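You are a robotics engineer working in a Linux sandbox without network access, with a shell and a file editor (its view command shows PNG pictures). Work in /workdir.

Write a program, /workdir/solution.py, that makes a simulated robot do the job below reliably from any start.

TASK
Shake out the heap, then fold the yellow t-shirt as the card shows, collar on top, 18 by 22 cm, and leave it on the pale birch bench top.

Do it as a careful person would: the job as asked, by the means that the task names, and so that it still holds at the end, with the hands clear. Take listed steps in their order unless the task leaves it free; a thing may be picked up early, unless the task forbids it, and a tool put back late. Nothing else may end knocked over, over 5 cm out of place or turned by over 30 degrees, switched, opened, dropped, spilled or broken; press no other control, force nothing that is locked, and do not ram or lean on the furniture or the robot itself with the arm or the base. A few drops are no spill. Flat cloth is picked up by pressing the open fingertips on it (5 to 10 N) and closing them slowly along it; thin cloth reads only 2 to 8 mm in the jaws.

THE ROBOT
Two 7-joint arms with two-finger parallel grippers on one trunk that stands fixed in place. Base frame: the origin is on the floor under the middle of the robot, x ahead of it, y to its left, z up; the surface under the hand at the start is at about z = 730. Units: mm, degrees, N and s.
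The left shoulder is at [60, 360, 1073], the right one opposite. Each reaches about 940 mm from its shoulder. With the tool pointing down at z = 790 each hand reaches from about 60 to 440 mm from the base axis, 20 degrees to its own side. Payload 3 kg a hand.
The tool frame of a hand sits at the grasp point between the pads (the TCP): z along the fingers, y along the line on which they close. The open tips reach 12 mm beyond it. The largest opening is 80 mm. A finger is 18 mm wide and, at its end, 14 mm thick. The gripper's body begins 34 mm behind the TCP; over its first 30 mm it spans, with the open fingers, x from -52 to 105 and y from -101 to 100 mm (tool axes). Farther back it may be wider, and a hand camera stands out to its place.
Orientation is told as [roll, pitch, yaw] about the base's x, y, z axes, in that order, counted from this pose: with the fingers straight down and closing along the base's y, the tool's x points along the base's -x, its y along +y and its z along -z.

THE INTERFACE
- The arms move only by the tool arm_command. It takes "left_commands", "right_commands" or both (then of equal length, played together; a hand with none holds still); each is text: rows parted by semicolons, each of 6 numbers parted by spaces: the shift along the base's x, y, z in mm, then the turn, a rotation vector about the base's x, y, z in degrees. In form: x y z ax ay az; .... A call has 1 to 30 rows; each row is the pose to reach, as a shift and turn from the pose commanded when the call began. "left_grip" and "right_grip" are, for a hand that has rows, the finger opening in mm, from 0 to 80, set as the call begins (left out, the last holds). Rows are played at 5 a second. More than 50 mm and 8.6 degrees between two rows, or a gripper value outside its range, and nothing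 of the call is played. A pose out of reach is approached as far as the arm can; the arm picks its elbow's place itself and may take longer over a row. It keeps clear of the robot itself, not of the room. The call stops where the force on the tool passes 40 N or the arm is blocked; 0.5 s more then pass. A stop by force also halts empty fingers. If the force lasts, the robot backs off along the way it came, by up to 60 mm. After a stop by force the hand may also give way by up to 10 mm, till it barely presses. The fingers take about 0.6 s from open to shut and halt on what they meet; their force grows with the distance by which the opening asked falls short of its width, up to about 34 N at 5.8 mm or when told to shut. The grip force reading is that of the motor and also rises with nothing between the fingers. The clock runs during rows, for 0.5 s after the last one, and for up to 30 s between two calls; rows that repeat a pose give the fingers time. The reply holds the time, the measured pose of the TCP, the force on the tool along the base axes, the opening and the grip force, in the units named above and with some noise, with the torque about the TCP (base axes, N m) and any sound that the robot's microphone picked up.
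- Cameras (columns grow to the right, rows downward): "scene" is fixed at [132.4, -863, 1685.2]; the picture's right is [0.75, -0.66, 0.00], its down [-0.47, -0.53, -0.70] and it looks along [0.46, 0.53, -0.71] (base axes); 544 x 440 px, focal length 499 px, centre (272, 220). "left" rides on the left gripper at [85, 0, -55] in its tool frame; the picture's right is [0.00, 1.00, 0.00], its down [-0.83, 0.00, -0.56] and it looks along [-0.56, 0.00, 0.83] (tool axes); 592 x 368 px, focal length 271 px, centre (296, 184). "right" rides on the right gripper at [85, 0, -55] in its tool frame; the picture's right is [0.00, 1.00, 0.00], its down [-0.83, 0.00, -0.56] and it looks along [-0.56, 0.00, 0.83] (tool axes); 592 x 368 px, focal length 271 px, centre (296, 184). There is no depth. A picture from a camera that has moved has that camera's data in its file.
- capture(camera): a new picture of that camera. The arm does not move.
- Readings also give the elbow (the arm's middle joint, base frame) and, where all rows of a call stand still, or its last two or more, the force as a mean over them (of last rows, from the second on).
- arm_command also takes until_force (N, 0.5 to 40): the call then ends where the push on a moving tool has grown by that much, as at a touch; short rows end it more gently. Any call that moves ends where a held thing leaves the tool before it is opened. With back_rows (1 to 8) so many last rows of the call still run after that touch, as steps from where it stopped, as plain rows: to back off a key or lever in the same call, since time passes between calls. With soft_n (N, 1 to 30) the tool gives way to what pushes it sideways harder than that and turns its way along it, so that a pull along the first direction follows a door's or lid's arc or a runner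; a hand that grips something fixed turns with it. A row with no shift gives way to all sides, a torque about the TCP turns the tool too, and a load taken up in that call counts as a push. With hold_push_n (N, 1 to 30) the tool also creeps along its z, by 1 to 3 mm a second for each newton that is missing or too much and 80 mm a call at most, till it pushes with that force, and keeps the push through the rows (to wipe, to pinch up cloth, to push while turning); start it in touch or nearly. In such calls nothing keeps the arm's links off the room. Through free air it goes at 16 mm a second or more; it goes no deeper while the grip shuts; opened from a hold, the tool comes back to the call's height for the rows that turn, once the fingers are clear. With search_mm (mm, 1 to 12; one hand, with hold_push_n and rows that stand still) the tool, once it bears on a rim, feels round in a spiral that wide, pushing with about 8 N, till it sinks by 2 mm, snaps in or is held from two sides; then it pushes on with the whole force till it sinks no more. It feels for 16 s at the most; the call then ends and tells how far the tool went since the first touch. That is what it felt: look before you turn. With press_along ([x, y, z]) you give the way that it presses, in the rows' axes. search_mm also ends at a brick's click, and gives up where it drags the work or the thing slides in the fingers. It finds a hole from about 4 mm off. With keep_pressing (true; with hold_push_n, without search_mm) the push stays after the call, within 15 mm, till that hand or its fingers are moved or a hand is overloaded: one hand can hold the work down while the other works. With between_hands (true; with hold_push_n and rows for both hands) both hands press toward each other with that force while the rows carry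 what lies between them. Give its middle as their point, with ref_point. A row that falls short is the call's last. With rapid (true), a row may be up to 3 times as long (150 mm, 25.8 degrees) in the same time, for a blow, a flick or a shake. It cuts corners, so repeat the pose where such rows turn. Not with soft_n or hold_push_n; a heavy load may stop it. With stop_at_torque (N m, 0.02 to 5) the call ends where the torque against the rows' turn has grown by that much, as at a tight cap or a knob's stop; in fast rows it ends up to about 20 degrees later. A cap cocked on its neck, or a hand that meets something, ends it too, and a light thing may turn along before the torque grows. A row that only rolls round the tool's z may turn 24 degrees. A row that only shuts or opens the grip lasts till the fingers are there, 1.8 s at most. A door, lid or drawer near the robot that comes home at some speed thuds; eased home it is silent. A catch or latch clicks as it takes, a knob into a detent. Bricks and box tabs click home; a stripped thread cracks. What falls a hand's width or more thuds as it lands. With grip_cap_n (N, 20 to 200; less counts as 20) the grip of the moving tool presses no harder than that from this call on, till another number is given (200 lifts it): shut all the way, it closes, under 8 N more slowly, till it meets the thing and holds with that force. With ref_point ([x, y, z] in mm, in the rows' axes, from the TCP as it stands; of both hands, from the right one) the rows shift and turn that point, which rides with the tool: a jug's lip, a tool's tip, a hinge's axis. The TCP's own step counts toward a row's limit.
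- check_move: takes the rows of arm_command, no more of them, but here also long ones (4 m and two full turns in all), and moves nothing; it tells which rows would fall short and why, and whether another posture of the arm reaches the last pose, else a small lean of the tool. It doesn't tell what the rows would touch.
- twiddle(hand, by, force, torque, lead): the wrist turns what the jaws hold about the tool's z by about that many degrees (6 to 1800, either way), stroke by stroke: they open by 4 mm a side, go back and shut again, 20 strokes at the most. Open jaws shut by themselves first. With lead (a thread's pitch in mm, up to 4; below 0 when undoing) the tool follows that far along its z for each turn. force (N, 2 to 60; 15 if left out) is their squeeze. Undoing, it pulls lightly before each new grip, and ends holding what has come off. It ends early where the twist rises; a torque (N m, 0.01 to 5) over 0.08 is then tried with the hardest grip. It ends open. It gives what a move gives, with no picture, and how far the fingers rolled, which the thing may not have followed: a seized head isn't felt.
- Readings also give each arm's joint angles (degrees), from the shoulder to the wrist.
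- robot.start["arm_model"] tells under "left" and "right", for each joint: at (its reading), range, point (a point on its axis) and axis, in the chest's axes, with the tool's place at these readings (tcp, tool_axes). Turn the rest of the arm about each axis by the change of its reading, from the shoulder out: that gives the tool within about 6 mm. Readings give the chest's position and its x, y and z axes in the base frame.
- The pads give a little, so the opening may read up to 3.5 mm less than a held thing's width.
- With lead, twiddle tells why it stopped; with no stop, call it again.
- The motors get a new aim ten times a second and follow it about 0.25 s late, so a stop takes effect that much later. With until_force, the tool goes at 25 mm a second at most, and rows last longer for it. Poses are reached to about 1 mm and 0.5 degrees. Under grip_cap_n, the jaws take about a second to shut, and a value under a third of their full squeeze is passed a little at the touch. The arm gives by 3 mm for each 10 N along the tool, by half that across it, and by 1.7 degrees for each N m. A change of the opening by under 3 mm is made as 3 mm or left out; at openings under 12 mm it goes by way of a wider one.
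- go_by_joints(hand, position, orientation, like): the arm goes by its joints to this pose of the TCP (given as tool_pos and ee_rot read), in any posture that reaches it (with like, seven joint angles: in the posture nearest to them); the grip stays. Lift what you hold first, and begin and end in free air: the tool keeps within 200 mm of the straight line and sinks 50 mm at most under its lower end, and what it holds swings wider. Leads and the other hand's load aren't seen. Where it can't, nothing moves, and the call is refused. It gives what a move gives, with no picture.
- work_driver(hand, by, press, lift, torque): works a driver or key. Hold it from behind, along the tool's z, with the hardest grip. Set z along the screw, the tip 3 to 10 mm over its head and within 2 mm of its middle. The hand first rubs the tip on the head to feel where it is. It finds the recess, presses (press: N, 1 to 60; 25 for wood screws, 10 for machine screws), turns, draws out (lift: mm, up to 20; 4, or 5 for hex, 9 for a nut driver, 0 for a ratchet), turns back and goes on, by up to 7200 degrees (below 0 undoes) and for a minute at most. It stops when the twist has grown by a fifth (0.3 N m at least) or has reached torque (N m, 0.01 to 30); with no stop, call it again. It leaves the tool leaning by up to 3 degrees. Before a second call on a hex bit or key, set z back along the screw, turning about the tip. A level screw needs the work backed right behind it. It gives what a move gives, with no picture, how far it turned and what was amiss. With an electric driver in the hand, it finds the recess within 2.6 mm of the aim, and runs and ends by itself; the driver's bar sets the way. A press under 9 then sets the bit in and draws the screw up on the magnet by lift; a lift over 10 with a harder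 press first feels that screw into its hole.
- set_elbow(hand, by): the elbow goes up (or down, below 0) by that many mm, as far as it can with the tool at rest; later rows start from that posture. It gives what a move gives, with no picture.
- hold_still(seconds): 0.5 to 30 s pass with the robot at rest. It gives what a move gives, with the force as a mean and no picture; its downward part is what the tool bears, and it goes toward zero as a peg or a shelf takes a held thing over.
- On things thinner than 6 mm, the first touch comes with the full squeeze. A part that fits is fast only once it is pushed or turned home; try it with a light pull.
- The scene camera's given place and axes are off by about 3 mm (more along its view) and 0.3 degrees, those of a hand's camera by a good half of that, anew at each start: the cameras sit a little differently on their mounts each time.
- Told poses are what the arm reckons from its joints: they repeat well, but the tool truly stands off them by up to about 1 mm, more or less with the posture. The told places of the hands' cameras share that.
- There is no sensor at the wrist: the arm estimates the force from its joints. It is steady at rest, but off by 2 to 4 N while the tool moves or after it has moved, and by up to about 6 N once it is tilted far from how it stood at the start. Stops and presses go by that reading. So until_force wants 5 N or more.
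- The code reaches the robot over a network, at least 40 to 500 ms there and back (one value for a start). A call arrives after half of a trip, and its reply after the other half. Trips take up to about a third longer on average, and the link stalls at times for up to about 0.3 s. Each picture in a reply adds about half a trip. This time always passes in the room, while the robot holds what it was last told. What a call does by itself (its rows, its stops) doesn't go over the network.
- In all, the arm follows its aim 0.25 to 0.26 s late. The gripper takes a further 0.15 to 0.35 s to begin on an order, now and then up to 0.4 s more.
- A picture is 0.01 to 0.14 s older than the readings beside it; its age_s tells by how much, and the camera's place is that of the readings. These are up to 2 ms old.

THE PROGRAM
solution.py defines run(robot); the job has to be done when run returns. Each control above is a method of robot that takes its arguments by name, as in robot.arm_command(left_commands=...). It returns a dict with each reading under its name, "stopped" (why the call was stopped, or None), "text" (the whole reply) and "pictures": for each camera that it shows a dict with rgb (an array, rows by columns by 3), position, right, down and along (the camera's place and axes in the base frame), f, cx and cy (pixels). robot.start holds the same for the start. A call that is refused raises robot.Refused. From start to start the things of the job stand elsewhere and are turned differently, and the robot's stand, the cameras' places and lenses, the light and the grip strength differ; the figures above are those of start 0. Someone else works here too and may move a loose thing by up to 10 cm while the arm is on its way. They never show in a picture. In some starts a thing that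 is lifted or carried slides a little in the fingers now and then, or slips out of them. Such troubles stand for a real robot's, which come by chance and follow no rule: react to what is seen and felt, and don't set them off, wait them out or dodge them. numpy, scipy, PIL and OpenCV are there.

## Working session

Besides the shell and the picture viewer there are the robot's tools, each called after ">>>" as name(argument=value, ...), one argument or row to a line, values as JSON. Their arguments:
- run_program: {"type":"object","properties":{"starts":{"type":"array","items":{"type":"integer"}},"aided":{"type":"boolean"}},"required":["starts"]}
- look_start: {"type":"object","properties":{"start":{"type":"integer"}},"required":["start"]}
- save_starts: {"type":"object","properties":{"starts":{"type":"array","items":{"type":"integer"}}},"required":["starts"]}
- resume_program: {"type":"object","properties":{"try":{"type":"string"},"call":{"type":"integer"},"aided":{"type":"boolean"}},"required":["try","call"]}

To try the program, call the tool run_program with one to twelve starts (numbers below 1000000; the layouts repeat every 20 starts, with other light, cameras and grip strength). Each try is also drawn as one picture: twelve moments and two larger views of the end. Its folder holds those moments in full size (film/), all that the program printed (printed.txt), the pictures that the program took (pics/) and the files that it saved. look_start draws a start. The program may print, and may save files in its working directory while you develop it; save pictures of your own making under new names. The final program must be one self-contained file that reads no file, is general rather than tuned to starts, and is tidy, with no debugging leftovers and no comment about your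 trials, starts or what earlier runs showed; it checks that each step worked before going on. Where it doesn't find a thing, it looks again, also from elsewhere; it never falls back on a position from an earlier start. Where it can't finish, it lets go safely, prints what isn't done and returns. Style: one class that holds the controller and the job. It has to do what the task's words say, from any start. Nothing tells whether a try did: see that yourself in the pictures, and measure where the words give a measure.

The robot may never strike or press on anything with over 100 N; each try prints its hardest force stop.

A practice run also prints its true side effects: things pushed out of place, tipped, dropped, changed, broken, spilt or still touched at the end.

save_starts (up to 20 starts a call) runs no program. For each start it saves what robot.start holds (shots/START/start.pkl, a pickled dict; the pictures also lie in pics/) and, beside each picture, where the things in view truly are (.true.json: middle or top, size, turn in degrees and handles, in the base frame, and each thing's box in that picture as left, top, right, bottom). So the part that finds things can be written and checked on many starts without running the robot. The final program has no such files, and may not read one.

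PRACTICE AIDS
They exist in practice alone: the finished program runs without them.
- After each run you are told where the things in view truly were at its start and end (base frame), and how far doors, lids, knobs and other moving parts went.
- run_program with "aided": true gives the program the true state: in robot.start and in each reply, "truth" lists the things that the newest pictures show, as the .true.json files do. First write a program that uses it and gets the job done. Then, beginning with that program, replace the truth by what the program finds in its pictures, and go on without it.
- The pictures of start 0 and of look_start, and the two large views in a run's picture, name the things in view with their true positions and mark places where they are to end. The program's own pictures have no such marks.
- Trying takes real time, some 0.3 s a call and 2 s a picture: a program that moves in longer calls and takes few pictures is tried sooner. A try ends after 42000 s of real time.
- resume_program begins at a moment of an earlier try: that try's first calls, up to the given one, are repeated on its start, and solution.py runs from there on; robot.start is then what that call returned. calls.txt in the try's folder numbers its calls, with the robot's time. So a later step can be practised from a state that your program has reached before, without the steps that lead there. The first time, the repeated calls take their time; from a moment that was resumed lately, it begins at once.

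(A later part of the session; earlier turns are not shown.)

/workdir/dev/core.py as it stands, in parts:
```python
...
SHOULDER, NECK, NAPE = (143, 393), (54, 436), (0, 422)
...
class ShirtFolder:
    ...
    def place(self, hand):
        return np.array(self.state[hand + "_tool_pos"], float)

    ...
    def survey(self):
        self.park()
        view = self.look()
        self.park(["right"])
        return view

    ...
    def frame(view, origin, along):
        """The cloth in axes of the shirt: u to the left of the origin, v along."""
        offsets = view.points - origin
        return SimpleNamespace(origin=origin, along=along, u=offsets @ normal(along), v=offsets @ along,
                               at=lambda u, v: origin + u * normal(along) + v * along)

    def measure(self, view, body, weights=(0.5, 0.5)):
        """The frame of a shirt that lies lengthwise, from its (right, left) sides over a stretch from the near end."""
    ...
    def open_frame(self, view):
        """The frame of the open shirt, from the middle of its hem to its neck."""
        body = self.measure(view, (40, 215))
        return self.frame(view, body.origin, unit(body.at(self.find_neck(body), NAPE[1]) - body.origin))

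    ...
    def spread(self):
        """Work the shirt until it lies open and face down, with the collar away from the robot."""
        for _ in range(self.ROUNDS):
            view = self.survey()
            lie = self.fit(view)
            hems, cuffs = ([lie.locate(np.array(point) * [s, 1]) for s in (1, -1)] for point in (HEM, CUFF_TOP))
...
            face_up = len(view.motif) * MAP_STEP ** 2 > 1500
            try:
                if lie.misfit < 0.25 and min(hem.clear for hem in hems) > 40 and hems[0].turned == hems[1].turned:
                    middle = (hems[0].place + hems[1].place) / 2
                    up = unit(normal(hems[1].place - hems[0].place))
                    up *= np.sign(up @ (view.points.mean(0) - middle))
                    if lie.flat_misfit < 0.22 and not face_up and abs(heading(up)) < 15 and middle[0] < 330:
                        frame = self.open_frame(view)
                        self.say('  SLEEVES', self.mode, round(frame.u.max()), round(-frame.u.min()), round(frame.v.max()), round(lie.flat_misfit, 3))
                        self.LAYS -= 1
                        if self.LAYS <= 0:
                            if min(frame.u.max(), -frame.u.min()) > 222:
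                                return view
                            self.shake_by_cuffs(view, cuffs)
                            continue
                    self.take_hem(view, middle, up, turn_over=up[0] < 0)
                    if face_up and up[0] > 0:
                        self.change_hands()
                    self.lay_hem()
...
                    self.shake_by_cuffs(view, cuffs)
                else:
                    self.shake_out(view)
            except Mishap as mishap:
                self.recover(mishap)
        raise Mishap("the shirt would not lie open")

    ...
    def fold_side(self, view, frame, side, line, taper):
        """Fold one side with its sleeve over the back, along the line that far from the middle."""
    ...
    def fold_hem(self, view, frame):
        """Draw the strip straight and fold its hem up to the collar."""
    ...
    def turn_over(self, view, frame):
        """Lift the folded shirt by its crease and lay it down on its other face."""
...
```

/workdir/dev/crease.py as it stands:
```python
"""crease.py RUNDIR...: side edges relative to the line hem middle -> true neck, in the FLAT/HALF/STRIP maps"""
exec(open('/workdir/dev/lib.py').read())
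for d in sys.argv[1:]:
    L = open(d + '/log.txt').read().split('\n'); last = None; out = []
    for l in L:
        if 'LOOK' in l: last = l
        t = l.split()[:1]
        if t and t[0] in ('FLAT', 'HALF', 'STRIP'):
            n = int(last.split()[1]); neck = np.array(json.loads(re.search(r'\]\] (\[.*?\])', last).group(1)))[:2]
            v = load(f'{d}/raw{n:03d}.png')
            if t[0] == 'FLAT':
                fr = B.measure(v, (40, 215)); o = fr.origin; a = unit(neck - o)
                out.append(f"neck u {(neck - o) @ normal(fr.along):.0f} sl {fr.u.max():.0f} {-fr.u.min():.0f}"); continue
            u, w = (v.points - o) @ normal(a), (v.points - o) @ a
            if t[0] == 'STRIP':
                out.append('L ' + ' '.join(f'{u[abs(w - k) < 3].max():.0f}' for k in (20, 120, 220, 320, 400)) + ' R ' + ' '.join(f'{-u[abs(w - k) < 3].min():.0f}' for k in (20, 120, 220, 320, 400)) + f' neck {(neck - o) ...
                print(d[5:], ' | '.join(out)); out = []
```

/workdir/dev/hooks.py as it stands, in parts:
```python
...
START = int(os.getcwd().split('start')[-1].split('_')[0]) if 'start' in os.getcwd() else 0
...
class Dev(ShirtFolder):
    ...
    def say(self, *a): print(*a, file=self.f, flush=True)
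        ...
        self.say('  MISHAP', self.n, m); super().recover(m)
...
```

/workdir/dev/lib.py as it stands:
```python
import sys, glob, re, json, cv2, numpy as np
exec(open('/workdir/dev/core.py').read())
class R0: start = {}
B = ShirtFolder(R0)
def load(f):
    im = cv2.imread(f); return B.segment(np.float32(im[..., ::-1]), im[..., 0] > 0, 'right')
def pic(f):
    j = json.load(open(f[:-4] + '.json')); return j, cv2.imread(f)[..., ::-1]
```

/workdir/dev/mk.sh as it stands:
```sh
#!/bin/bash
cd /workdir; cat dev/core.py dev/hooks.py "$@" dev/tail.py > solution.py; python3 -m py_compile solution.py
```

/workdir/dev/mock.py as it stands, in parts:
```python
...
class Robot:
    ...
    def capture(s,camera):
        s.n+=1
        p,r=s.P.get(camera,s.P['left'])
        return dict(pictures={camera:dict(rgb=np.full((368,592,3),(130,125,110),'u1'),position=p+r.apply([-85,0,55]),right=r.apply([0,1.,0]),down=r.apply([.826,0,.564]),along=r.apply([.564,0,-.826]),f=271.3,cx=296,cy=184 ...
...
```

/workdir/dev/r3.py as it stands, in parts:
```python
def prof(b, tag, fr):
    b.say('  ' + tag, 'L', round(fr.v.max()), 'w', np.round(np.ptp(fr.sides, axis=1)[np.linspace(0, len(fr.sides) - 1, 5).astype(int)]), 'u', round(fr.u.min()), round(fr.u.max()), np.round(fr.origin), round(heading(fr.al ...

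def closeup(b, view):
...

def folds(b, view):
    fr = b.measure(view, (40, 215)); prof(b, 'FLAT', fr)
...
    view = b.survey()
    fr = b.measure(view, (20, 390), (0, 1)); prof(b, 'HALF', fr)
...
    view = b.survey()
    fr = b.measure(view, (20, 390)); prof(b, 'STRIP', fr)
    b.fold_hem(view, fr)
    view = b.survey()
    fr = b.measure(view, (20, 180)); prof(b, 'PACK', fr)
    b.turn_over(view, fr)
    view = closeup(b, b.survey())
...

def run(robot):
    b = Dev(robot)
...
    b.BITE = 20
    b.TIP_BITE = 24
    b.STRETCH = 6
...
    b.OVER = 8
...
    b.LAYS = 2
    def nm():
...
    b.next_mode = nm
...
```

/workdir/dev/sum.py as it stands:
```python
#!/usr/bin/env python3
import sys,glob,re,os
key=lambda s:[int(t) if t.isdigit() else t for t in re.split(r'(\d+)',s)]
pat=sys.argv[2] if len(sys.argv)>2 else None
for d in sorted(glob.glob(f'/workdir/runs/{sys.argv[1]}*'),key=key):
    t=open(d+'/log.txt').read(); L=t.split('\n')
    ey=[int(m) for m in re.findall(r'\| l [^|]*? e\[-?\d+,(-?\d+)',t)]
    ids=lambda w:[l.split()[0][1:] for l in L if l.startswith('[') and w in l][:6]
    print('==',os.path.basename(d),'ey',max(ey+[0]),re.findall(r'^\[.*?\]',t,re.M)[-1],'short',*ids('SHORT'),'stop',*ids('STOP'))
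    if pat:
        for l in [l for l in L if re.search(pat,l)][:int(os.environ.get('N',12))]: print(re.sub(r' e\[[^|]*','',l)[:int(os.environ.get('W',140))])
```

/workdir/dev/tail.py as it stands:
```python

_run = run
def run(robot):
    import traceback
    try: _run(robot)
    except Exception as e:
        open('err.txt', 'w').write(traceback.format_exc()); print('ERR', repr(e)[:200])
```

```bash
cd /workdir; grep -c "def find_neck" dev/core.py; python3 - <<'P'
s=open('dev/core.py').read()
s=s.replace("elif lie.misfit < 0.19 and abs(cuffs[0].place[1] - cuffs[1].place[1]) > 280:","elif lie.misfit < 0.19 and np.linalg.norm(span) > 370 and abs(span[1]) > 220:")
s=s.replace("            face_up = len(view.motif)","            span = cuffs[0].place - cuffs[1].place\n            face_up = len(view.motif)")
open('dev/core.py','w').write(s)
s=open('dev/hooks.py').read()
if 'def peek' not in s:
    s+='''    def peek(self):
        self.robot.capture(camera='scene')
        if self.tr: self.say('  HANG', self.n, (np.array(self.tr['own_corners'][2:] + [self.tr['neck']])[:, :2] - [self.place('left')[0], 0]).astype(int).tolist())
'''
open('dev/hooks.py','w').write(s)
s=open('dev/r2.py').read()
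s=s[:s.index('def folds')]+'''def folds(b, view):
    fr = b.measure(view, (40, 215)); prof(b, 'FLAT', fr)
    b.fold_side(view, b.open_frame(view), 1, 86, 3)
    view = b.survey()
    fr = b.measure(view, (20, 390), (0, 1)); prof(b, 'HALF', fr)
    neck = -b.find_neck(fr); b.say('  NECK', neck)
    b.fold_side(view, b.frame(view, fr.at(-neck, 0), fr.along), -1, np.clip(2 * neck, 170, 180) - neck, 3)
    view = b.survey()
    fr = b.measure(view, (20, 390)); prof(b, 'STRIP', fr)
    b.fold_hem(view, fr)
    view = b.survey()
    fr = b.measure(view, (20, 180)); prof(b, 'PACK', fr)
    b.turn_over(view, fr)
    view = closeup(b, b.survey())
    prof(b, 'DONE', b.measure(view, (35, 185)))

def run(robot):
    b = Dev(robot)
    b.ROUNDS = 12
    b.BITE = 20
    b.TIP_BITE = 24
    b.STRETCH = 6
    b.RISE, b.POWER = ((0.82, 1), (0.9, 1.5), (0.92, 2))[START % 3]
    b.OVER = 8
    b.END_BITE = 30
    b.SPEED = 26
    b.TURN = START % 4
    b.LAYS = 2
    def nm():
        b.mode = 1 + START // 2 % 2; return b.mode
    b.next_mode = nm
    folds(b, b.spread())
'''
open('dev/r3.py','w').write(s)
P
bash dev/mk.sh dev/r3.py; cat dev/mock.py dev/fake.py
```

```text
1
import sys, os, runpy, numpy as np, inspect
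from scipy.spatial.transform import Rotation as R
SIDE={'left':1,'right':-1}
U=lambda v:v/np.linalg.norm(v)
def skel(h,p,r):
    S=np.array([60,360*SIDE[h],1073.]); z=r.apply([0,0,-1.]); top=p-207*z; f=top-S
    for _ in range(25):
        W=top-88*U(f-z*(f@z)); d=W-S; D=np.linalg.norm(d); e=d/D; up=U(np.array([0,0,1.])-e*e[2])
        a=(326.6**2-392.8**2+D*D)/(2*D); E=S+a*e+np.sqrt(max(326.6**2-a*a,0))*up
        g=U(W-E); n=U(up-g*(up@g)); f=0.5*U(f)+0.5*(g*np.cos(.2116)-n*np.sin(.2116))
    K=W-384*U(f)
    seg=lambda a,b,rad:[(*(a+(b-a)*k),rad) for k in np.linspace(0,1,12)]
    y=r.apply([0,1.,0]); x=r.apply([-1.,0,0])
    pts=seg(S,E,65)+seg(E,K,65)+seg(K,W,65)+seg(W,top,50)+seg(top-30*z,p-100*z,48)+seg(p-70*z+75*y,p-70*z-75*y,30)+seg(p-60*z,p-55*z+85*x,22)+seg(p-40*z,p,14)
    return np.array(pts),E,D
def clear(P):
    a,b=[skel(h,*P[h])[0] for h in SIDE]
    d=np.linalg.norm(a[:,None,:3]-b[None,:,:3],axis=2)-a[:,None,3]-b[None,:,3]
    i,j=np.unravel_index(d.argmin(),d.shape); N='upper elbow fore wrist flange hand cam finger'.split()
    return round(d.min()),N[i//12],N[j//12]
class Robot:
    class Refused(Exception): pass
    def __init__(s):
        s.P={'left':(np.array([553,367,1000.]),R.identity()),'right':(np.array([547,-102,1067.]),R.identity())}; s.w={'left':80,'right':80}; s.t=0; s.F=0; s.n=0; s.start=s.st()
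    def st(s):
        d=dict(t=round(s.t,1),stopped=None,text='',pictures={})
        for h,(p,r) in s.P.items():
            d.update({h+'_tool_pos':p.tolist(),h+'_ee_rot':r.as_euler('xyz',degrees=True).tolist(),h+'_width':s.w[h],h+'_wrist_force':[0,0,s.F],h+'_joint angles':[0]*7,h+'_elbow':skel(h,p,r)[1].tolist()})
        return d
    def hold_still(s,seconds): s.n+=1; return s.st()
    def arm_command(s,**a):
        s.n+=1
        rows={h:np.array([[float(v) for v in r.split()] for r in a[h+'_commands'].split(';')]) for h in SIDE if h+'_commands' in a}
        P0=dict(s.P); worst=(999,); far=0; near=999; j7=0
        for h in rows:
            q=np.vstack([np.zeros(6),rows[h]]); k=3 if a.get('rapid') else 1
            rr=R.from_rotvec(q[:,3:],degrees=True)
            assert len(q)<=31 and np.linalg.norm(np.diff(q[:,:3],axis=0),axis=1).max()<=50*k and np.degrees((rr[1:]*rr[:-1].inv()).magnitude()).max()<=8.6*k
        for i in range(len(rows[h])):
            for h in rows: s.P[h]=(P0[h][0]+rows[h][i,:3],R.from_rotvec(rows[h][i,3:],degrees=True)*P0[h][1]); far=max(far,skel(h,*s.P[h])[2]); near=min(near,skel(h,*s.P[h])[2])
            worst=min(worst,clear(s.P)+(i,[s.P[h][0].astype(int).tolist() for h in SIDE])); s.t+=.2
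        s.t+=.8; s.F=a.get('hold_push_n',0)
        for h in rows:
            if h+'_grip' in a: s.w[h]=max(a[h+'_grip'],4)
        if worst[0]<int(os.environ.get('C',70)) or far>708 or near<238: print(s.n,[f.function for f in inspect.stack()[1:8] if f.function not in ('f','command','move','both')][:2],worst,'reach',round(near),round(far))
        return s.st()
    def go_by_joints(s,hand,position,orientation,like):
        s.P[hand]=(np.array(position),R.from_euler('xyz',orientation,degrees=True)); s.t+=2; return s.st()
    def capture(s,camera):
        s.n+=1
        p,r=s.P.get(camera,s.P['left'])
        return dict(pictures={camera:dict(rgb=np.full((368,592,3),(130,125,110),'u1'),position=p+r.apply([-85,0,55]),right=r.apply([0,1.,0]),down=r.apply([.826,0,.564]),along=r.apply([.564,0,-.826]),f=271.3,cx=296,cy=184)})
if __name__=='__main__':
    d='/workdir/tmp/mock_start'+sys.argv[1]; os.makedirs(d,exist_ok=True); os.chdir(d)
    r=Robot(); runpy.run_path('/workdir/solution.py')['_run'](r); print('t',r.t)

import glob
SEQ = iter(os.environ['SEQ'].split())
def fake_look(self, hand="right", x=490, y=0, height=570):
    self.move({hand: [self.viewpoint(x, y, height)]}, grip=80, step=110)
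    name = next(SEQ)
    if name[0] == '@':
        im = np.full(MAP_SHAPE + (3,), 150, 'u1'); k = name[1:]
        P = PATTERN.copy()
        if k in 'HSP': P[:, 0] = np.minimum(P[:, 0], 90)
        if k in 'SP': P[:, 0] = np.maximum(P[:, 0], -90)
        if k == 'P': P[:, 1] = np.maximum(P[:, 1], 215)
        cv2.fillPoly(im, [np.int32([px((272 + v, u)) for u, v in P])], (40, 170, 190))
    else: im = cv2.imread('/workdir/runs/' + name.replace('_', '_start').replace('/', '/raw') + '.png')
    return self.segment(np.float32(im[..., ::-1]), im[..., 0] > 0, hand)
Dev.look = fake_look
Dev.edge_below = lambda s, h, o: s.edges[h][0]
```

```bash
cd /workdir; bash dev/mk.sh dev/r3.py dev/fake.py; for s in 36 39; do SEQ="013_34/039 013_34/055 013_34/070 013_34/084 @H @S @P @P" C=58 python3 dev/mock.py $s 2>&1 | tail -14 | cut -c1-170; done; bash dev/mk.sh dev/r3.py
```

```text
  File "/workdir/dev/mock.py", line 55, in <module>
    r=Robot(); runpy.run_path('/workdir/solution.py')['_run'](r); print('t',r.t)
               ~~~~~~~~~~~~~~~~~~~~~~~~~~~~~~~~~~~~~~~~~~~~~~^^^
  File "/workdir/solution.py", line 710, in run
    folds(b, b.spread())
             ~~~~~~~~^^
  File "/workdir/solution.py", line 525, in spread
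    self.shake_out(view)
    ~~~~~~~~~~~~~~^^^^^^
  File "/workdir/solution.py", line 458, in shake_out
    view = self.look(hand, 480, 30 * SIDE[hand], 540)
  File "/workdir/solution.py", line 716, in fake_look
    name = next(SEQ)
StopIteration
  File "/workdir/dev/mock.py", line 55, in <module>
    r=Robot(); runpy.run_path('/workdir/solution.py')['_run'](r); print('t',r.t)
               ~~~~~~~~~~~~~~~~~~~~~~~~~~~~~~~~~~~~~~~~~~~~~~^^^
  File "/workdir/solution.py", line 710, in run
    folds(b, b.spread())
             ~~~~~~~~^^
  File "/workdir/solution.py", line 525, in spread
    self.shake_out(view)
    ~~~~~~~~~~~~~~^^^^^^
  File "/workdir/solution.py", line 458, in shake_out
    view = self.look(hand, 480, 30 * SIDE[hand], 540)
  File "/workdir/solution.py", line 716, in fake_look
    name = next(SEQ)
StopIteration
```

```bash
cd /workdir; grep -E "SLEEVES|FIT" tmp/mock_start36/log.txt | head -6; bash dev/mk.sh dev/r3.py dev/fake.py; for s in 36 39; do SEQ="013_34/039 013_34/055 013_25/103 013_25/103 @H @S @P @P" C=58 python3 dev/mock.py $s 2>&1 | grep -v '^  ' | tail -14 | cut -c1-170; done; bash dev/mk.sh dev/r3.py
```

```text
  FIT 4 0.075 0.526 motif 0
  FIT 17 0.05 0.446 motif 0
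  FIT 31 0.069 0.069 motif 0
  SLEEVES 1 219 246 437 0.069
  FIT 45 0.07 0.07 motif 0
  SLEEVES 1 220 247 439 0.07
51 ['pinch', 'pinch'] (46, 'wrist', 'wrist', 0, [[280, 73, 772], [280, -73, 772]]) reach 289 297
52 ['press_and_close', 'pinch'] (46, 'wrist', 'wrist', 0, [[280, 73, 751], [280, -73, 751]]) reach 297 297
53 ['press_and_close', 'pinch'] (46, 'wrist', 'wrist', 0, [[280, 73, 751], [280, -73, 751]]) reach 297 297
54 ['fold_hem', 'folds'] (46, 'wrist', 'wrist', 0, [[271, 73, 751], [271, -73, 751]]) reach 284 292
55 ['swing', 'fold_hem'] (46, 'wrist', 'wrist', 0, [[259, 73, 777], [259, -73, 777]]) reach 274 574
56 ['let_go', 'fold_hem'] (46, 'wrist', 'wrist', 0, [[645, 73, 759], [645, -73, 759]]) reach 574 595
58 ['pinch', 'pinch'] (36, 'wrist', 'wrist', 3, [[496, 68, 883], [496, -68, 883]]) reach 393 444
59 ['pinch', 'pinch'] (36, 'wrist', 'wrist', 0, [[496, 68, 776], [496, -68, 776]]) reach 446 451
60 ['press_and_close', 'pinch'] (36, 'wrist', 'wrist', 0, [[496, 68, 755], [496, -68, 755]]) reach 451 451
61 ['press_and_close', 'pinch'] (36, 'wrist', 'wrist', 0, [[496, 68, 755], [496, -68, 755]]) reach 451 451
62 ['carry', 'turn_over'] (36, 'wrist', 'wrist', 0, [[491, 68, 779], [491, -68, 779]]) reach 361 550
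63 ['let_go', 'turn_over'] (36, 'wrist', 'wrist', 0, [[615, 68, 756], [615, -68, 756]]) reach 550 576
Traceback (most recent call last):
IndexError: index -1 is out of bounds for axis 0 with size 0
52 ['press_and_close', 'pinch'] (46, 'wrist', 'wrist', 0, [[280, 73, 751], [280, -73, 751]]) reach 297 297
53 ['press_and_close', 'pinch'] (46, 'wrist', 'wrist', 0, [[280, 73, 751], [280, -73, 751]]) reach 297 297
54 ['fold_hem', 'folds'] (46, 'wrist', 'wrist', 0, [[271, 73, 751], [271, -73, 751]]) reach 284 292
55 ['swing', 'fold_hem'] (46, 'wrist', 'wrist', 0, [[259, 73, 777], [259, -73, 777]]) reach 274 574
56 ['let_go', 'fold_hem'] (46, 'wrist', 'wrist', 0, [[645, 73, 759], [645, -73, 759]]) reach 574 595
58 ['pinch', 'pinch'] (36, 'wrist', 'wrist', 3, [[496, 68, 883], [496, -68, 883]]) reach 393 444
59 ['pinch', 'pinch'] (36, 'wrist', 'wrist', 0, [[496, 68, 776], [496, -68, 776]]) reach 446 451
60 ['press_and_close', 'pinch'] (36, 'wrist', 'wrist', 0, [[496, 68, 755], [496, -68, 755]]) reach 451 451
61 ['press_and_close', 'pinch'] (36, 'wrist', 'wrist', 0, [[496, 68, 755], [496, -68, 755]]) reach 451 451
62 ['carry', 'turn_over'] (36, 'wrist', 'wrist', 0, [[485, 68, 751], [485, -68, 751]]) reach 297 570
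63 ['carry', 'turn_over'] (36, 'wrist', 'wrist', 0, [[665, 68, 848], [665, -68, 848]]) reach 584 625
64 ['let_go', 'turn_over'] (36, 'wrist', 'wrist', 0, [[700, 68, 756], [700, -68, 756]]) reach 625 638
Traceback (most recent call last):
IndexError: index -1 is out of bounds for axis 0 with size 0
```

```bash
cd /workdir; sed -i 's/-frame.u.min()) > 222/-frame.u.min()) > 218/' dev/core.py; bash dev/mk.sh dev/r3.py; grep -c fake_look solution.py; ls runs | grep -c 014
```

```text
0
0
```

>>> run_program(
  starts=[36,37,38,39,40,41,42,43,44,45,46,47],
  aided=true,
)

```text
start 36: the program ran to its end; ended at 438 s after 213 calls; force stops 0; side effects: none; picture: runs/014_start36/film.png
truly, at the start (base frame, mm): pale birch bench top top [650.0, -30.0, 730.0], turned -90.0 degrees; yellow t-shirt middle [487.0, -99.0, 762.0], its own corners (two of the hem, then the upper outer ends) [[566.0, -95.0, 731.0], [494.0, -104.0, 731.0], [438.0, -1.0, 731.0], [542.0, -176.0, 731.0]], the middle of its top edge [403.0, -77.0, 735.0], 21% lying open; folding card middle [910.0, -149.0, 863.0], turned -95.0 degrees
truly, at the end (base frame, mm): pale birch bench top top [650.0, -30.0, 730.0], turned -90.0 degrees; yellow t-shirt middle [556.0, 4.0, 745.0], its own corners (two of the hem, then the upper outer ends) [[452.0, -46.0, 732.0], [465.0, 43.0, 735.0], [540.0, -35.0, 743.0], [537.0, 62.0, 749.0]], the middle of its top edge [439.0, 3.0, 732.0], 26% lying open

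start 37: the program ran to its end; ended at 437 s after 219 calls; force stops 0; side effects: none; picture: runs/014_start37/film.png
truly, at the start (base frame, mm): pale birch bench top top [650.0, -30.0, 730.0], turned -90.0 degrees; yellow t-shirt middle [487.0, -99.0, 762.0], its own corners (two of the hem, then the upper outer ends) [[566.0, -95.0, 731.0], [494.0, -104.0, 731.0], [438.0, -1.0, 731.0], [542.0, -176.0, 731.0]], the middle of its top edge [403.0, -77.0, 735.0], 21% lying open
truly, at the end (base frame, mm): pale birch bench top top [650.0, -30.0, 730.0], turned -90.0 degrees; yellow t-shirt middle [510.0, 4.0, 735.0], its own corners (two of the hem, then the upper outer ends) [[292.0, -154.0, 736.0], [288.0, 168.0, 734.0], [591.0, 161.0, 731.0], [584.0, -188.0, 740.0]], the middle of its top edge [713.0, 5.0, 737.0], 92% lying open
ERR Mishap('the shirt would not lie open')

start 38: the program ran to its end; ended at 363 s after 185 calls; force stops 0; side effects: none; picture: runs/014_start38/film.png
truly, at the start (base frame, mm): pale birch bench top top [650.0, -30.0, 730.0], turned -90.0 degrees; yellow t-shirt middle [493.0, -81.0, 762.0], its own corners (two of the hem, then the upper outer ends) [[414.0, -86.0, 731.0], [486.0, -77.0, 731.0], [542.0, -179.0, 731.0], [438.0, -4.0, 731.0]], the middle of its top edge [577.0, -103.0, 735.0], 20% lying open; handle of the big window middle [244.0, 619.0, 1177.0], turned to 0.0 degrees (shut 0.0, open 90.0)
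truly, at the end (base frame, mm): pale birch bench top top [650.0, -30.0, 730.0], turned -90.0 degrees; yellow t-shirt middle [647.0, -4.0, 747.0], its own corners (two of the hem, then the upper outer ends) [[623.0, -43.0, 731.0], [609.0, -5.0, 731.0], [622.0, -48.0, 754.0], [631.0, 54.0, 755.0]], the middle of its top edge [597.0, -10.0, 732.0], 21% lying open; folding card middle [913.0, -140.0, 863.0], turned -91.0 degrees; handle of the big window middle [244.0, 619.0, 1177.0], turned to 0.0 degrees (shut 0.0, open 90.0)
truly, parts that move: handle of the big window turns from 0 (shut) to 90 (open) degrees: 0 at the start, 0 to 0 on the way, 0 at the end
ERR Mishap('a move fell short')

start 39: the program ran to its end; ended at 390 s after 184 calls; force stops 0; side effects: none; picture: runs/014_start39/film.png
truly, at the start (base frame, mm): pale birch bench top top [650.0, -30.0, 730.0], turned -90.0 degrees; yellow t-shirt middle [487.0, -99.0, 762.0], its own corners (two of the hem, then the upper outer ends) [[566.0, -95.0, 731.0], [494.0, -104.0, 731.0], [438.0, -1.0, 731.0], [542.0, -176.0, 731.0]], the middle of its top edge [403.0, -77.0, 735.0], 21% lying open; folding card middle [903.0, -44.0, 863.0], turned -90.0 degrees
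truly, at the end (base frame, mm): pale birch bench top top [650.0, -30.0, 730.0], turned -90.0 degrees; yellow t-shirt middle [652.0, 4.0, 744.0], its own corners (two of the hem, then the upper outer ends) [[545.0, -30.0, 737.0], [559.0, 34.0, 736.0], [635.0, -49.0, 749.0], [642.0, 68.0, 740.0]], the middle of its top edge [534.0, 12.0, 732.0], 25% lying open; folding card middle [903.0, -44.0, 863.0], turned -90.0 degrees; handle of the big window middle [244.0, 619.0, 1177.0], turned to 0.0 degrees (shut 0.0, open 90.0)
truly, parts that move: handle of the big window turns from 0 (shut) to 90 (open) degrees: 0 at the start, 0 to 0 on the way, 0 at the end
ERR Mishap('a move fell short')

start 40: the program ran to its end; ended at 417 s after 213 calls; force stops 0; side effects: none; picture: runs/014_start40/film.png
truly, at the start (base frame, mm): pale birch bench top top [650.0, -30.0, 730.0], turned -90.0 degrees; yellow t-shirt middle [487.0, -99.0, 762.0], its own corners (two of the hem, then the upper outer ends) [[566.0, -95.0, 731.0], [494.0, -104.0, 731.0], [438.0, -1.0, 731.0], [542.0, -176.0, 731.0]], the middle of its top edge [403.0, -77.0, 735.0], 21% lying open; folding card middle [905.0, -131.0, 863.0], turned -84.0 degrees
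truly, at the end (base frame, mm): pale birch bench top top [650.0, -30.0, 730.0], turned -90.0 degrees; yellow t-shirt middle [498.0, 8.0, 734.0], its own corners (two of the hem, then the upper outer ends) [[286.0, -156.0, 745.0], [277.0, 153.0, 746.0], [576.0, 170.0, 731.0], [640.0, -171.0, 747.0]], the middle of its top edge [699.0, 19.0, 737.0], 92% lying open
ERR Mishap('the shirt would not lie open')

start 41: the program ran to its end; ended at 607 s after 251 calls; force stops 0; side effects: none; picture: runs/014_start41/film.png
truly, at the start (base frame, mm): pale birch bench top top [650.0, -30.0, 730.0], turned -90.0 degrees; yellow t-shirt middle [487.0, -99.0, 762.0], its own corners (two of the hem, then the upper outer ends) [[566.0, -95.0, 731.0], [494.0, -104.0, 731.0], [438.0, -1.0, 731.0], [542.0, -176.0, 731.0]], the middle of its top edge [403.0, -77.0, 735.0], 21% lying open; folding card middle [902.0, -67.0, 863.0], turned -99.0 degrees
truly, at the end (base frame, mm): pale birch bench top top [650.0, -30.0, 730.0], turned -90.0 degrees; yellow t-shirt middle [457.0, 3.0, 737.0], its own corners (two of the hem, then the upper outer ends) [[669.0, -156.0, 732.0], [654.0, 168.0, 732.0], [374.0, 206.0, 757.0], [373.0, -202.0, 756.0]], the middle of its top edge [443.0, 3.0, 736.0], 72% lying open
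ERR Mishap('the shirt would not lie open')

start 42: the program ran to its end; ended at 325 s after 163 calls; force stops 0; side effects: none; picture: runs/014_start42/film.png
truly, at the start (base frame, mm): pale birch bench top top [650.0, -30.0, 730.0], turned -90.0 degrees; yellow t-shirt middle [487.0, -99.0, 762.0], its own corners (two of the hem, then the upper outer ends) [[566.0, -95.0, 731.0], [494.0, -104.0, 731.0], [438.0, -1.0, 731.0], [542.0, -176.0, 731.0]], the middle of its top edge [403.0, -77.0, 735.0], 21% lying open; folding card middle [907.0, -26.0, 863.0], turned -85.0 degrees
truly, at the end (base frame, mm): pale birch bench top top [650.0, -30.0, 730.0], turned -90.0 degrees; yellow t-shirt middle [653.0, -1.0, 745.0], its own corners (two of the hem, then the upper outer ends) [[613.0, -30.0, 731.0], [567.0, 29.0, 732.0], [622.0, -60.0, 758.0], [654.0, 61.0, 739.0]], the middle of its top edge [532.0, -5.0, 733.0], 25% lying open; folding card middle [907.0, -26.0, 863.0], turned -85.0 degrees
ERR Mishap('a move fell short')

start 43: the program ran to its end; ended at 434 s after 220 calls; force stops 0; side effects: none; picture: runs/014_start43/film.png
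truly, at the start (base frame, mm): pale birch bench top top [650.0, -30.0, 730.0], turned -90.0 degrees; yellow t-shirt middle [493.0, -81.0, 762.0], its own corners (two of the hem, then the upper outer ends) [[414.0, -86.0, 731.0], [486.0, -77.0, 731.0], [542.0, -179.0, 731.0], [438.0, -4.0, 731.0]], the middle of its top edge [577.0, -103.0, 735.0], 20% lying open; folding card middle [923.0, -108.0, 863.0], turned -93.0 degrees
truly, at the end (base frame, mm): pale birch bench top top [650.0, -30.0, 730.0], turned -90.0 degrees; yellow t-shirt middle [469.0, 18.0, 738.0], its own corners (two of the hem, then the upper outer ends) [[685.0, -134.0, 732.0], [647.0, 182.0, 732.0], [378.0, 194.0, 754.0], [359.0, -199.0, 741.0]], the middle of its top edge [456.0, 31.0, 737.0], 68% lying open
Trying again: the hands are too close together to shake the shirt
Trying again: the hands are too close together to shake the shirt
Trying again: the hands are too close together to shake the shirt
ERR Mishap('the shirt would not lie open')

start 44: the program ran to its end; ended at 421 s after 213 calls; force stops 0; side effects: none; picture: runs/014_start44/film.png
truly, at the start (base frame, mm): pale birch bench top top [650.0, -30.0, 730.0], turned -90.0 degrees; yellow t-shirt middle [487.0, -99.0, 762.0], its own corners (two of the hem, then the upper outer ends) [[566.0, -95.0, 731.0], [494.0, -104.0, 731.0], [438.0, -1.0, 731.0], [542.0, -176.0, 731.0]], the middle of its top edge [403.0, -77.0, 735.0], 21% lying open; folding card middle [920.0, -104.0, 863.0], turned -87.0 degrees
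truly, at the end (base frame, mm): pale birch bench top top [650.0, -30.0, 730.0], turned -90.0 degrees; yellow t-shirt middle [476.0, 6.0, 737.0], its own corners (two of the hem, then the upper outer ends) [[673.0, -159.0, 733.0], [666.0, 151.0, 732.0], [383.0, 207.0, 733.0], [350.0, -209.0, 742.0]], the middle of its top edge [443.0, 10.0, 751.0], 77% lying open
ERR Mishap('the shirt would not lie open')

start 45: the program ran to its end; ended at 492 s after 228 calls; force stops 0; side effects: none; picture: runs/014_start45/film.png
truly, at the start (base frame, mm): pale birch bench top top [650.0, -30.0, 730.0], turned -90.0 degrees; yellow t-shirt middle [493.0, -81.0, 762.0], its own corners (two of the hem, then the upper outer ends) [[414.0, -85.0, 731.0], [486.0, -76.0, 731.0], [542.0, -179.0, 731.0], [438.0, -4.0, 731.0]], the middle of its top edge [577.0, -103.0, 735.0], 20% lying open; folding card middle [908.0, -132.0, 863.0], turned -88.0 degrees
truly, at the end (base frame, mm): pale birch bench top top [650.0, -30.0, 730.0], turned -90.0 degrees; yellow t-shirt middle [465.0, -25.0, 737.0], its own corners (two of the hem, then the upper outer ends) [[656.0, -203.0, 732.0], [681.0, 118.0, 742.0], [369.0, 212.0, 738.0], [391.0, -205.0, 767.0]], the middle of its top edge [445.0, -24.0, 736.0], 73% lying open
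truly, parts that move: handle of the big window turns from 0 (shut) to 90 (open) degrees: 0 at the start, 0 to 0 on the way, 0 at the end
ERR Mishap('the shirt would not lie open')

start 46: the program ran to its end; ended at 590 s after 278 calls; force stops 0; side effects: none; picture: runs/014_start46/film.png
truly, at the start (base frame, mm): pale birch bench top top [650.0, -30.0, 730.0], turned -90.0 degrees; yellow t-shirt middle [493.0, -81.0, 762.0], its own corners (two of the hem, then the upper outer ends) [[414.0, -86.0, 731.0], [486.0, -77.0, 731.0], [542.0, -179.0, 731.0], [438.0, -4.0, 731.0]], the middle of its top edge [577.0, -103.0, 735.0], 20% lying open; folding card middle [900.0, -50.0, 863.0], turned -81.0 degrees
truly, at the end (base frame, mm): pale birch bench top top [650.0, -30.0, 730.0], turned -90.0 degrees; yellow t-shirt middle [654.0, -3.0, 751.0], its own corners (two of the hem, then the upper outer ends) [[624.0, -31.0, 735.0], [616.0, 21.0, 736.0], [643.0, -71.0, 764.0], [616.0, 49.0, 767.0]], the middle of its top edge [624.0, 5.0, 732.0], 19% lying open; folding card middle [900.0, -50.0, 863.0], turned -81.0 degrees
ERR Mishap('a move fell short')

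start 47: the program ran to its end; ended at 464 s after 215 calls; force stops 0; side effects: none; picture: runs/014_start47/film.png
truly, at the start (base frame, mm): pale birch bench top top [650.0, -30.0, 730.0], turned -90.0 degrees; yellow t-shirt middle [487.0, -99.0, 762.0], its own corners (two of the hem, then the upper outer ends) [[566.0, -95.0, 731.0], [494.0, -104.0, 731.0], [438.0, -1.0, 731.0], [542.0, -176.0, 731.0]], the middle of its top edge [403.0, -77.0, 735.0], 21% lying open
truly, at the end (base frame, mm): pale birch bench top top [650.0, -30.0, 730.0], turned -90.0 degrees; yellow t-shirt middle [499.0, 14.0, 734.0], its own corners (two of the hem, then the upper outer ends) [[283.0, -153.0, 741.0], [283.0, 156.0, 745.0], [597.0, 168.0, 735.0], [628.0, -191.0, 734.0]], the middle of its top edge [699.0, 24.0, 733.0], 94% lying open
ERR Mishap('the shirt would not lie open')
```

```bash
cd /workdir; for s in 36 37 38 39 40 41 42 43 44 45 46 47; do echo "== $s"; grep -E 'HANG|SLEEVES' runs/014_start$s/log.txt | awk '/HANG/{gsub(/[][,]/,""); printf "(%s,%s|%s,%s|%s) ", $3,$4,$5,$6,$7} /SLEEVES/{print "->",$2,$3,$4,$5}'; done
```

```text
== 36
(-2,191|-10,-186|3) (-53,174|-41,-200|-9) -> 1 207 196 439
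(-21,167|-37,-114|35) (-21,168|-41,-109|13) -> 1 204 188 438
(39,184|10,-200|16) (-35,199|-45,-187|-10) -> 1 204 212 439
(3,200|20,-170|-4) (9,204|8,-165|20) -> 1 222 227 442
== 37
(16,197|-9,-201|1) (4,178|-26,-187|1) -> 1 245 247 440
(-36,178|-19,-194|15) (-38,202|-19,-191|-32) -> 1 203 209 437
(36,162|4,-174|-4) (-71,176|-81,-170|-18) -> 1 196 208 439
(31,177|37,-168|5) (-18,168|-6,-176|52) -> 1 197 207 436
(32,168|34,-169|-3) (-46,164|-16,-177|24) -> 1 202 218 439
(21,177|25,-149|14) (-72,171|-36,-199|-11) == 38
(50,-182|47,150|-12) (-6,-181|0,157|-46) (-2,171|-14,-174|-24) (6,168|-4,-175|-35) -> 2 239 172 437
(0,221|45,-187|59) (17,214|71,-188|76) -> 2 245 249 435
== 39
(16,177|14,-194|-4) (46,188|46,-169|28) -> 2 223 240 440
(-60,192|-1,-184|21) (-50,192|-17,-176|22) -> 2 199 167 443
(0,191|16,-178|10) (8,191|-1,-180|19) -> 2 228 220 438
== 40
(30,155|50,-167|-21) (0,167|-64,-163|4) -> 1 246 195 440
(-50,164|-29,-174|-17) (7,178|20,-178|41) -> 1 194 203 436
(35,180|38,-171|0) (-37,209|-36,-195|-6) -> 1 195 203 442
(-12,180|-3,-183|-9) (-1,195|6,-181|-13) -> 1 206 227 442
(30,155|20,-137|7) (-77,170|-28,-144|-27) -> 1 191 210 444
(3,203|-13,-161|0) (-48,193|-4,-172|0) == 41
(52,-181|69,178|23) (-24,-166|59,191|10) (-24,174|8,-144|-26) (-9,167|-24,-162|-19) -> 1 199 190 433
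(0,178|0,-151|-18) (28,180|40,-149|19) -> 1 199 198 434
(-18,166|-16,-136|-3) (-31,174|-27,-156|-37) -> 1 206 209 437
(-12,189|-16,-149|-10) (-25,204|0,-162|5) -> 1 208 216 439
(-13,187|-21,-149|-1) (-42,201|-39,-160|-32) -> 1 207 215 440
== 42
(-10,196|-4,-186|0) (12,175|-35,-173|2) -> 2 244 158 440
(11,194|-9,-207|2) (8,169|23,-160|-25) -> 2 243 219 437
== 43
(47,-147|46,141|-18) (12,-153|12,158|-36) (97,154|-5,-130|71) (78,167|14,-128|69) -> 2 188 197 428
(59,154|3,-146|48) (80,153|20,-146|62) -> 2 199 202 432
(20,160|-2,-192|14) (46,160|3,-172|63) -> 2 214 156 443
-> 2 193 158 441
-> 2 188 158 443
(49,188|18,-188|48) (67,190|18,-185|56) -> 2 202 213 439
== 44
(-2,196|4,-183|-8) (-28,156|63,-198|77) -> 1 197 247 438
(-60,183|-7,-209|-24) (-13,167|0,-163|48) -> 1 195 215 436
(43,194|40,-129|15) (-91,161|-65,-196|-26) -> 1 196 199 439
(25,197|39,-165|12) (-70,197|-60,-184|-27) -> 1 205 195 441
(-3,211|62,-157|12) (-19,169|-39,-143|39) -> 1 205 186 440
(-6,199|-10,-197|-14) (8,182|9,-199|70) -> 1 207 207 436
== 45
(24,-187|5,179|0) (51,-169|50,180|53) (36,166|90,-129|2) (43,160|57,-146|15) -> 1 200 197 435
(26,177|44,-140|20) (38,177|68,-138|34) -> 1 200 199 437
(-7,176|-3,-149|3) (15,183|6,-158|28) -> 1 212 205 439
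(14,156|-4,-148|19) (-1,173|6,-165|27) -> 1 209 195 444
(-33,175|-31,-168|0) (0,185|-3,-184|25) -> 1 238 210 442
== 46
(-22,-204|5,187|-17) (42,-194|63,167|25) (13,149|-53,-167|-26) (33,157|-28,-160|2) -> 2 189 209 433
(37,144|11,-171|12) (74,140|46,-171|50) -> 2 200 211 434
(-13,165|9,-178|-13) (-10,169|23,-177|-18) -> 2 207 233 435
(-8,170|8,-192|-7) (-10,171|15,-157|-32) -> 2 212 208 436
(-12,172|-10,-159|0) (12,177|14,-169|22) -> 2 222 247 429
== 47
(-11,211|-23,-186|0) (3,184|-18,-159|5) -> 2 231 175 442
(-11,208|11,-194|48) (-23,189|37,-182|40) -> 2 200 239 439
(-10,209|6,-196|-3) (-18,195|36,-172|11) -> 2 189 247 440
(-9,208|-15,-184|0) (-37,159|15,-175|40) -> 2 195 232 439
(-11,208|-16,-188|-6) (-43,164|1,-168|17) -> 2 186 242 440
(-8,199|0,-190|3) (-25,192|8,-170|21) 
```

```bash
cd /workdir; ls runs/014_start37/pics/*scene.png | head -20; python3 - <<'P'
import cv2,glob,numpy as np
F=sorted(glob.glob('/workdir/runs/014_start37/pics/*scene.png'))[1:7]+sorted(glob.glob('/workdir/runs/014_start42/pics/*scene.png'))[1:5]
I=[cv2.resize(cv2.imread(f)[20:300,170:420],None,fx=1.3,fy=1.3,interpolation=cv2.INTER_CUBIC) for f in F]
cv2.imwrite('/workdir/tmp/a.png',np.vstack([np.hstack(I[:5]),np.hstack(I[5:10])]))
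P
```

```text
runs/014_start37/pics/000_scene.png
runs/014_start37/pics/083_scene.png
runs/014_start37/pics/085_scene.png
runs/014_start37/pics/103_scene.png
runs/014_start37/pics/105_scene.png
runs/014_start37/pics/147_scene.png
runs/014_start37/pics/149_scene.png
runs/014_start37/pics/182_scene.png
runs/014_start37/pics/184_scene.png
runs/014_start37/pics/217_scene.png
runs/014_start37/pics/219_scene.png
runs/014_start37/pics/251_scene.png
runs/014_start37/pics/253_scene.png
```

View /workdir/tmp/a.png

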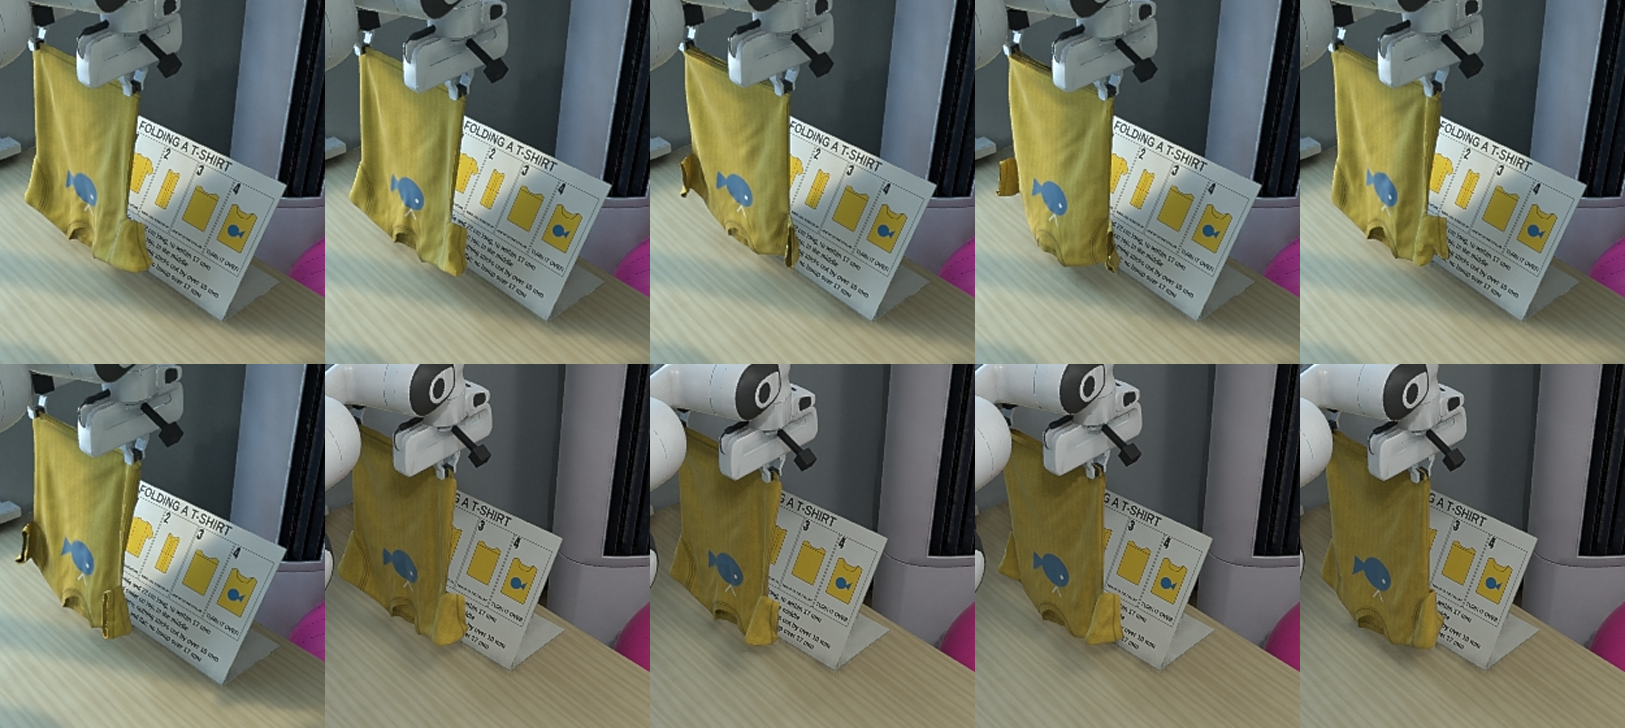

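```bash
cd /workdir; python3 - <<'P'
import re,glob,json,numpy as np,subprocess
for run in ('012','013','014'):
    out=[]
    for d in sorted(glob.glob(f'runs/{run}_start*')):
        last=None
        for l in open(d+'/log.txt'):
            if 'LOOK' in l: last=l
            if 'FIT' in l and float(l.split()[3])<.22:
                c=np.array(json.loads(re.search(r'(\[\[.*?\]\])',last).group(1)))
                for p in c[2:]:
                    u=abs(p[1]-c[:2,1].mean()); out.append('flat' if u>218 else 'under' if p[2]<=734 else 'over')
    print(run,{k:out.count(k) for k in set(out)})
F=[]
for s in (36,38,39,42,46): F+=sorted(glob.glob(f'runs/014_start{s}/o*.png'))[-5-(s==36):][:5]
subprocess.run(['python3','dev/mont.py','5','300','crop=170,20,550,380']+F)
P
python3 dev/sum.py 014 'NECK|STRIP|PACK|DONE' | grep -v '^==' | cut -c1-100; python3 dev/crease.py runs/014_start{36,38,39,42,46}; grep -h -A1 SHORT runs/014_start39/log.txt | cut -c1-200
```

```text
012 {'over': 22, 'under': 5, 'flat': 27}
013 {'over': 32, 'under': 61, 'flat': 29}
014 {'over': 50, 'under': 45, 'flat': 21}
  NECK 86
  STRIP L 445 w [164. 176. 174. 168. 155.] u -91 89 [269.  -5.] 2.1
  PACK L 222 w [181. 178. 176. 176. 170.] u -90 92 [462.   2.] 4.3
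  DONE L 221 w [185. 186. 179. 174. 173.] u -95 94 [435.  -3.] 1.7
  NECK 91
  STRIP L 442 w [173. 185. 185. 180. 173.] u -94 94 [278. -10.] 3.8
  PACK L 217 w [188. 190. 191. 188. 188.] u -97 96 [469.   5.] 4.3
  NECK 81
  STRIP L 445 w [168. 174. 171. 168. 161.] u -88 88 [258.  -6.] -1.0
  PACK L 221 w [179. 177. 177. 177. 167.] u -90 91 [451. -13.] 0.5
  NECK 91
  STRIP L 438 w [167. 174. 177. 171. 158.] u -89 91 [272.  -8.] 1.7
  PACK L 215 w [185. 182. 180. 177. 171.] u -93 93 [455.  -3.] 0.8
  NECK 80
  STRIP L 434 w [167. 176. 176. 171. 161.] u -88 89 [270.   6.] -1.0
  PACK L 215 w [182. 180. 170. 167. 167.] u -92 93 [461.   1.] -2.8
014_start36 neck u 13 sl 232 215 | L 73 75 70 69 57 R 94 102 103 94 78 neck -6
014_start38 neck u 1 sl 248 246 | L 76 84 86 86 79 R 98 102 99 94 88 neck 1
014_start39 neck u 4 sl 231 217 | L 81 85 83 80 76 R 90 89 87 85 83 neck -1
014_start42 neck u -9 sl 240 222 | L 76 89 92 91 91 R 92 90 85 76 67 neck 8
014_start46 neck u 10 sl 229 240 | L 84 85 78 68 59 R 84 92 96 100 94 neck -5
[184 2645s t=389.4] closeup<folds  | r [686,-4,976] [0,23,0] F1.2 w80.0 e[348,-222,1142] j3=11 j7=30 SHORT70
     NOTE ['right hand out of reach, approached as far as the arm can: row 1 (row 1: the arm is stretched; short by 10.0 mm and 0.0 degrees)']
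```

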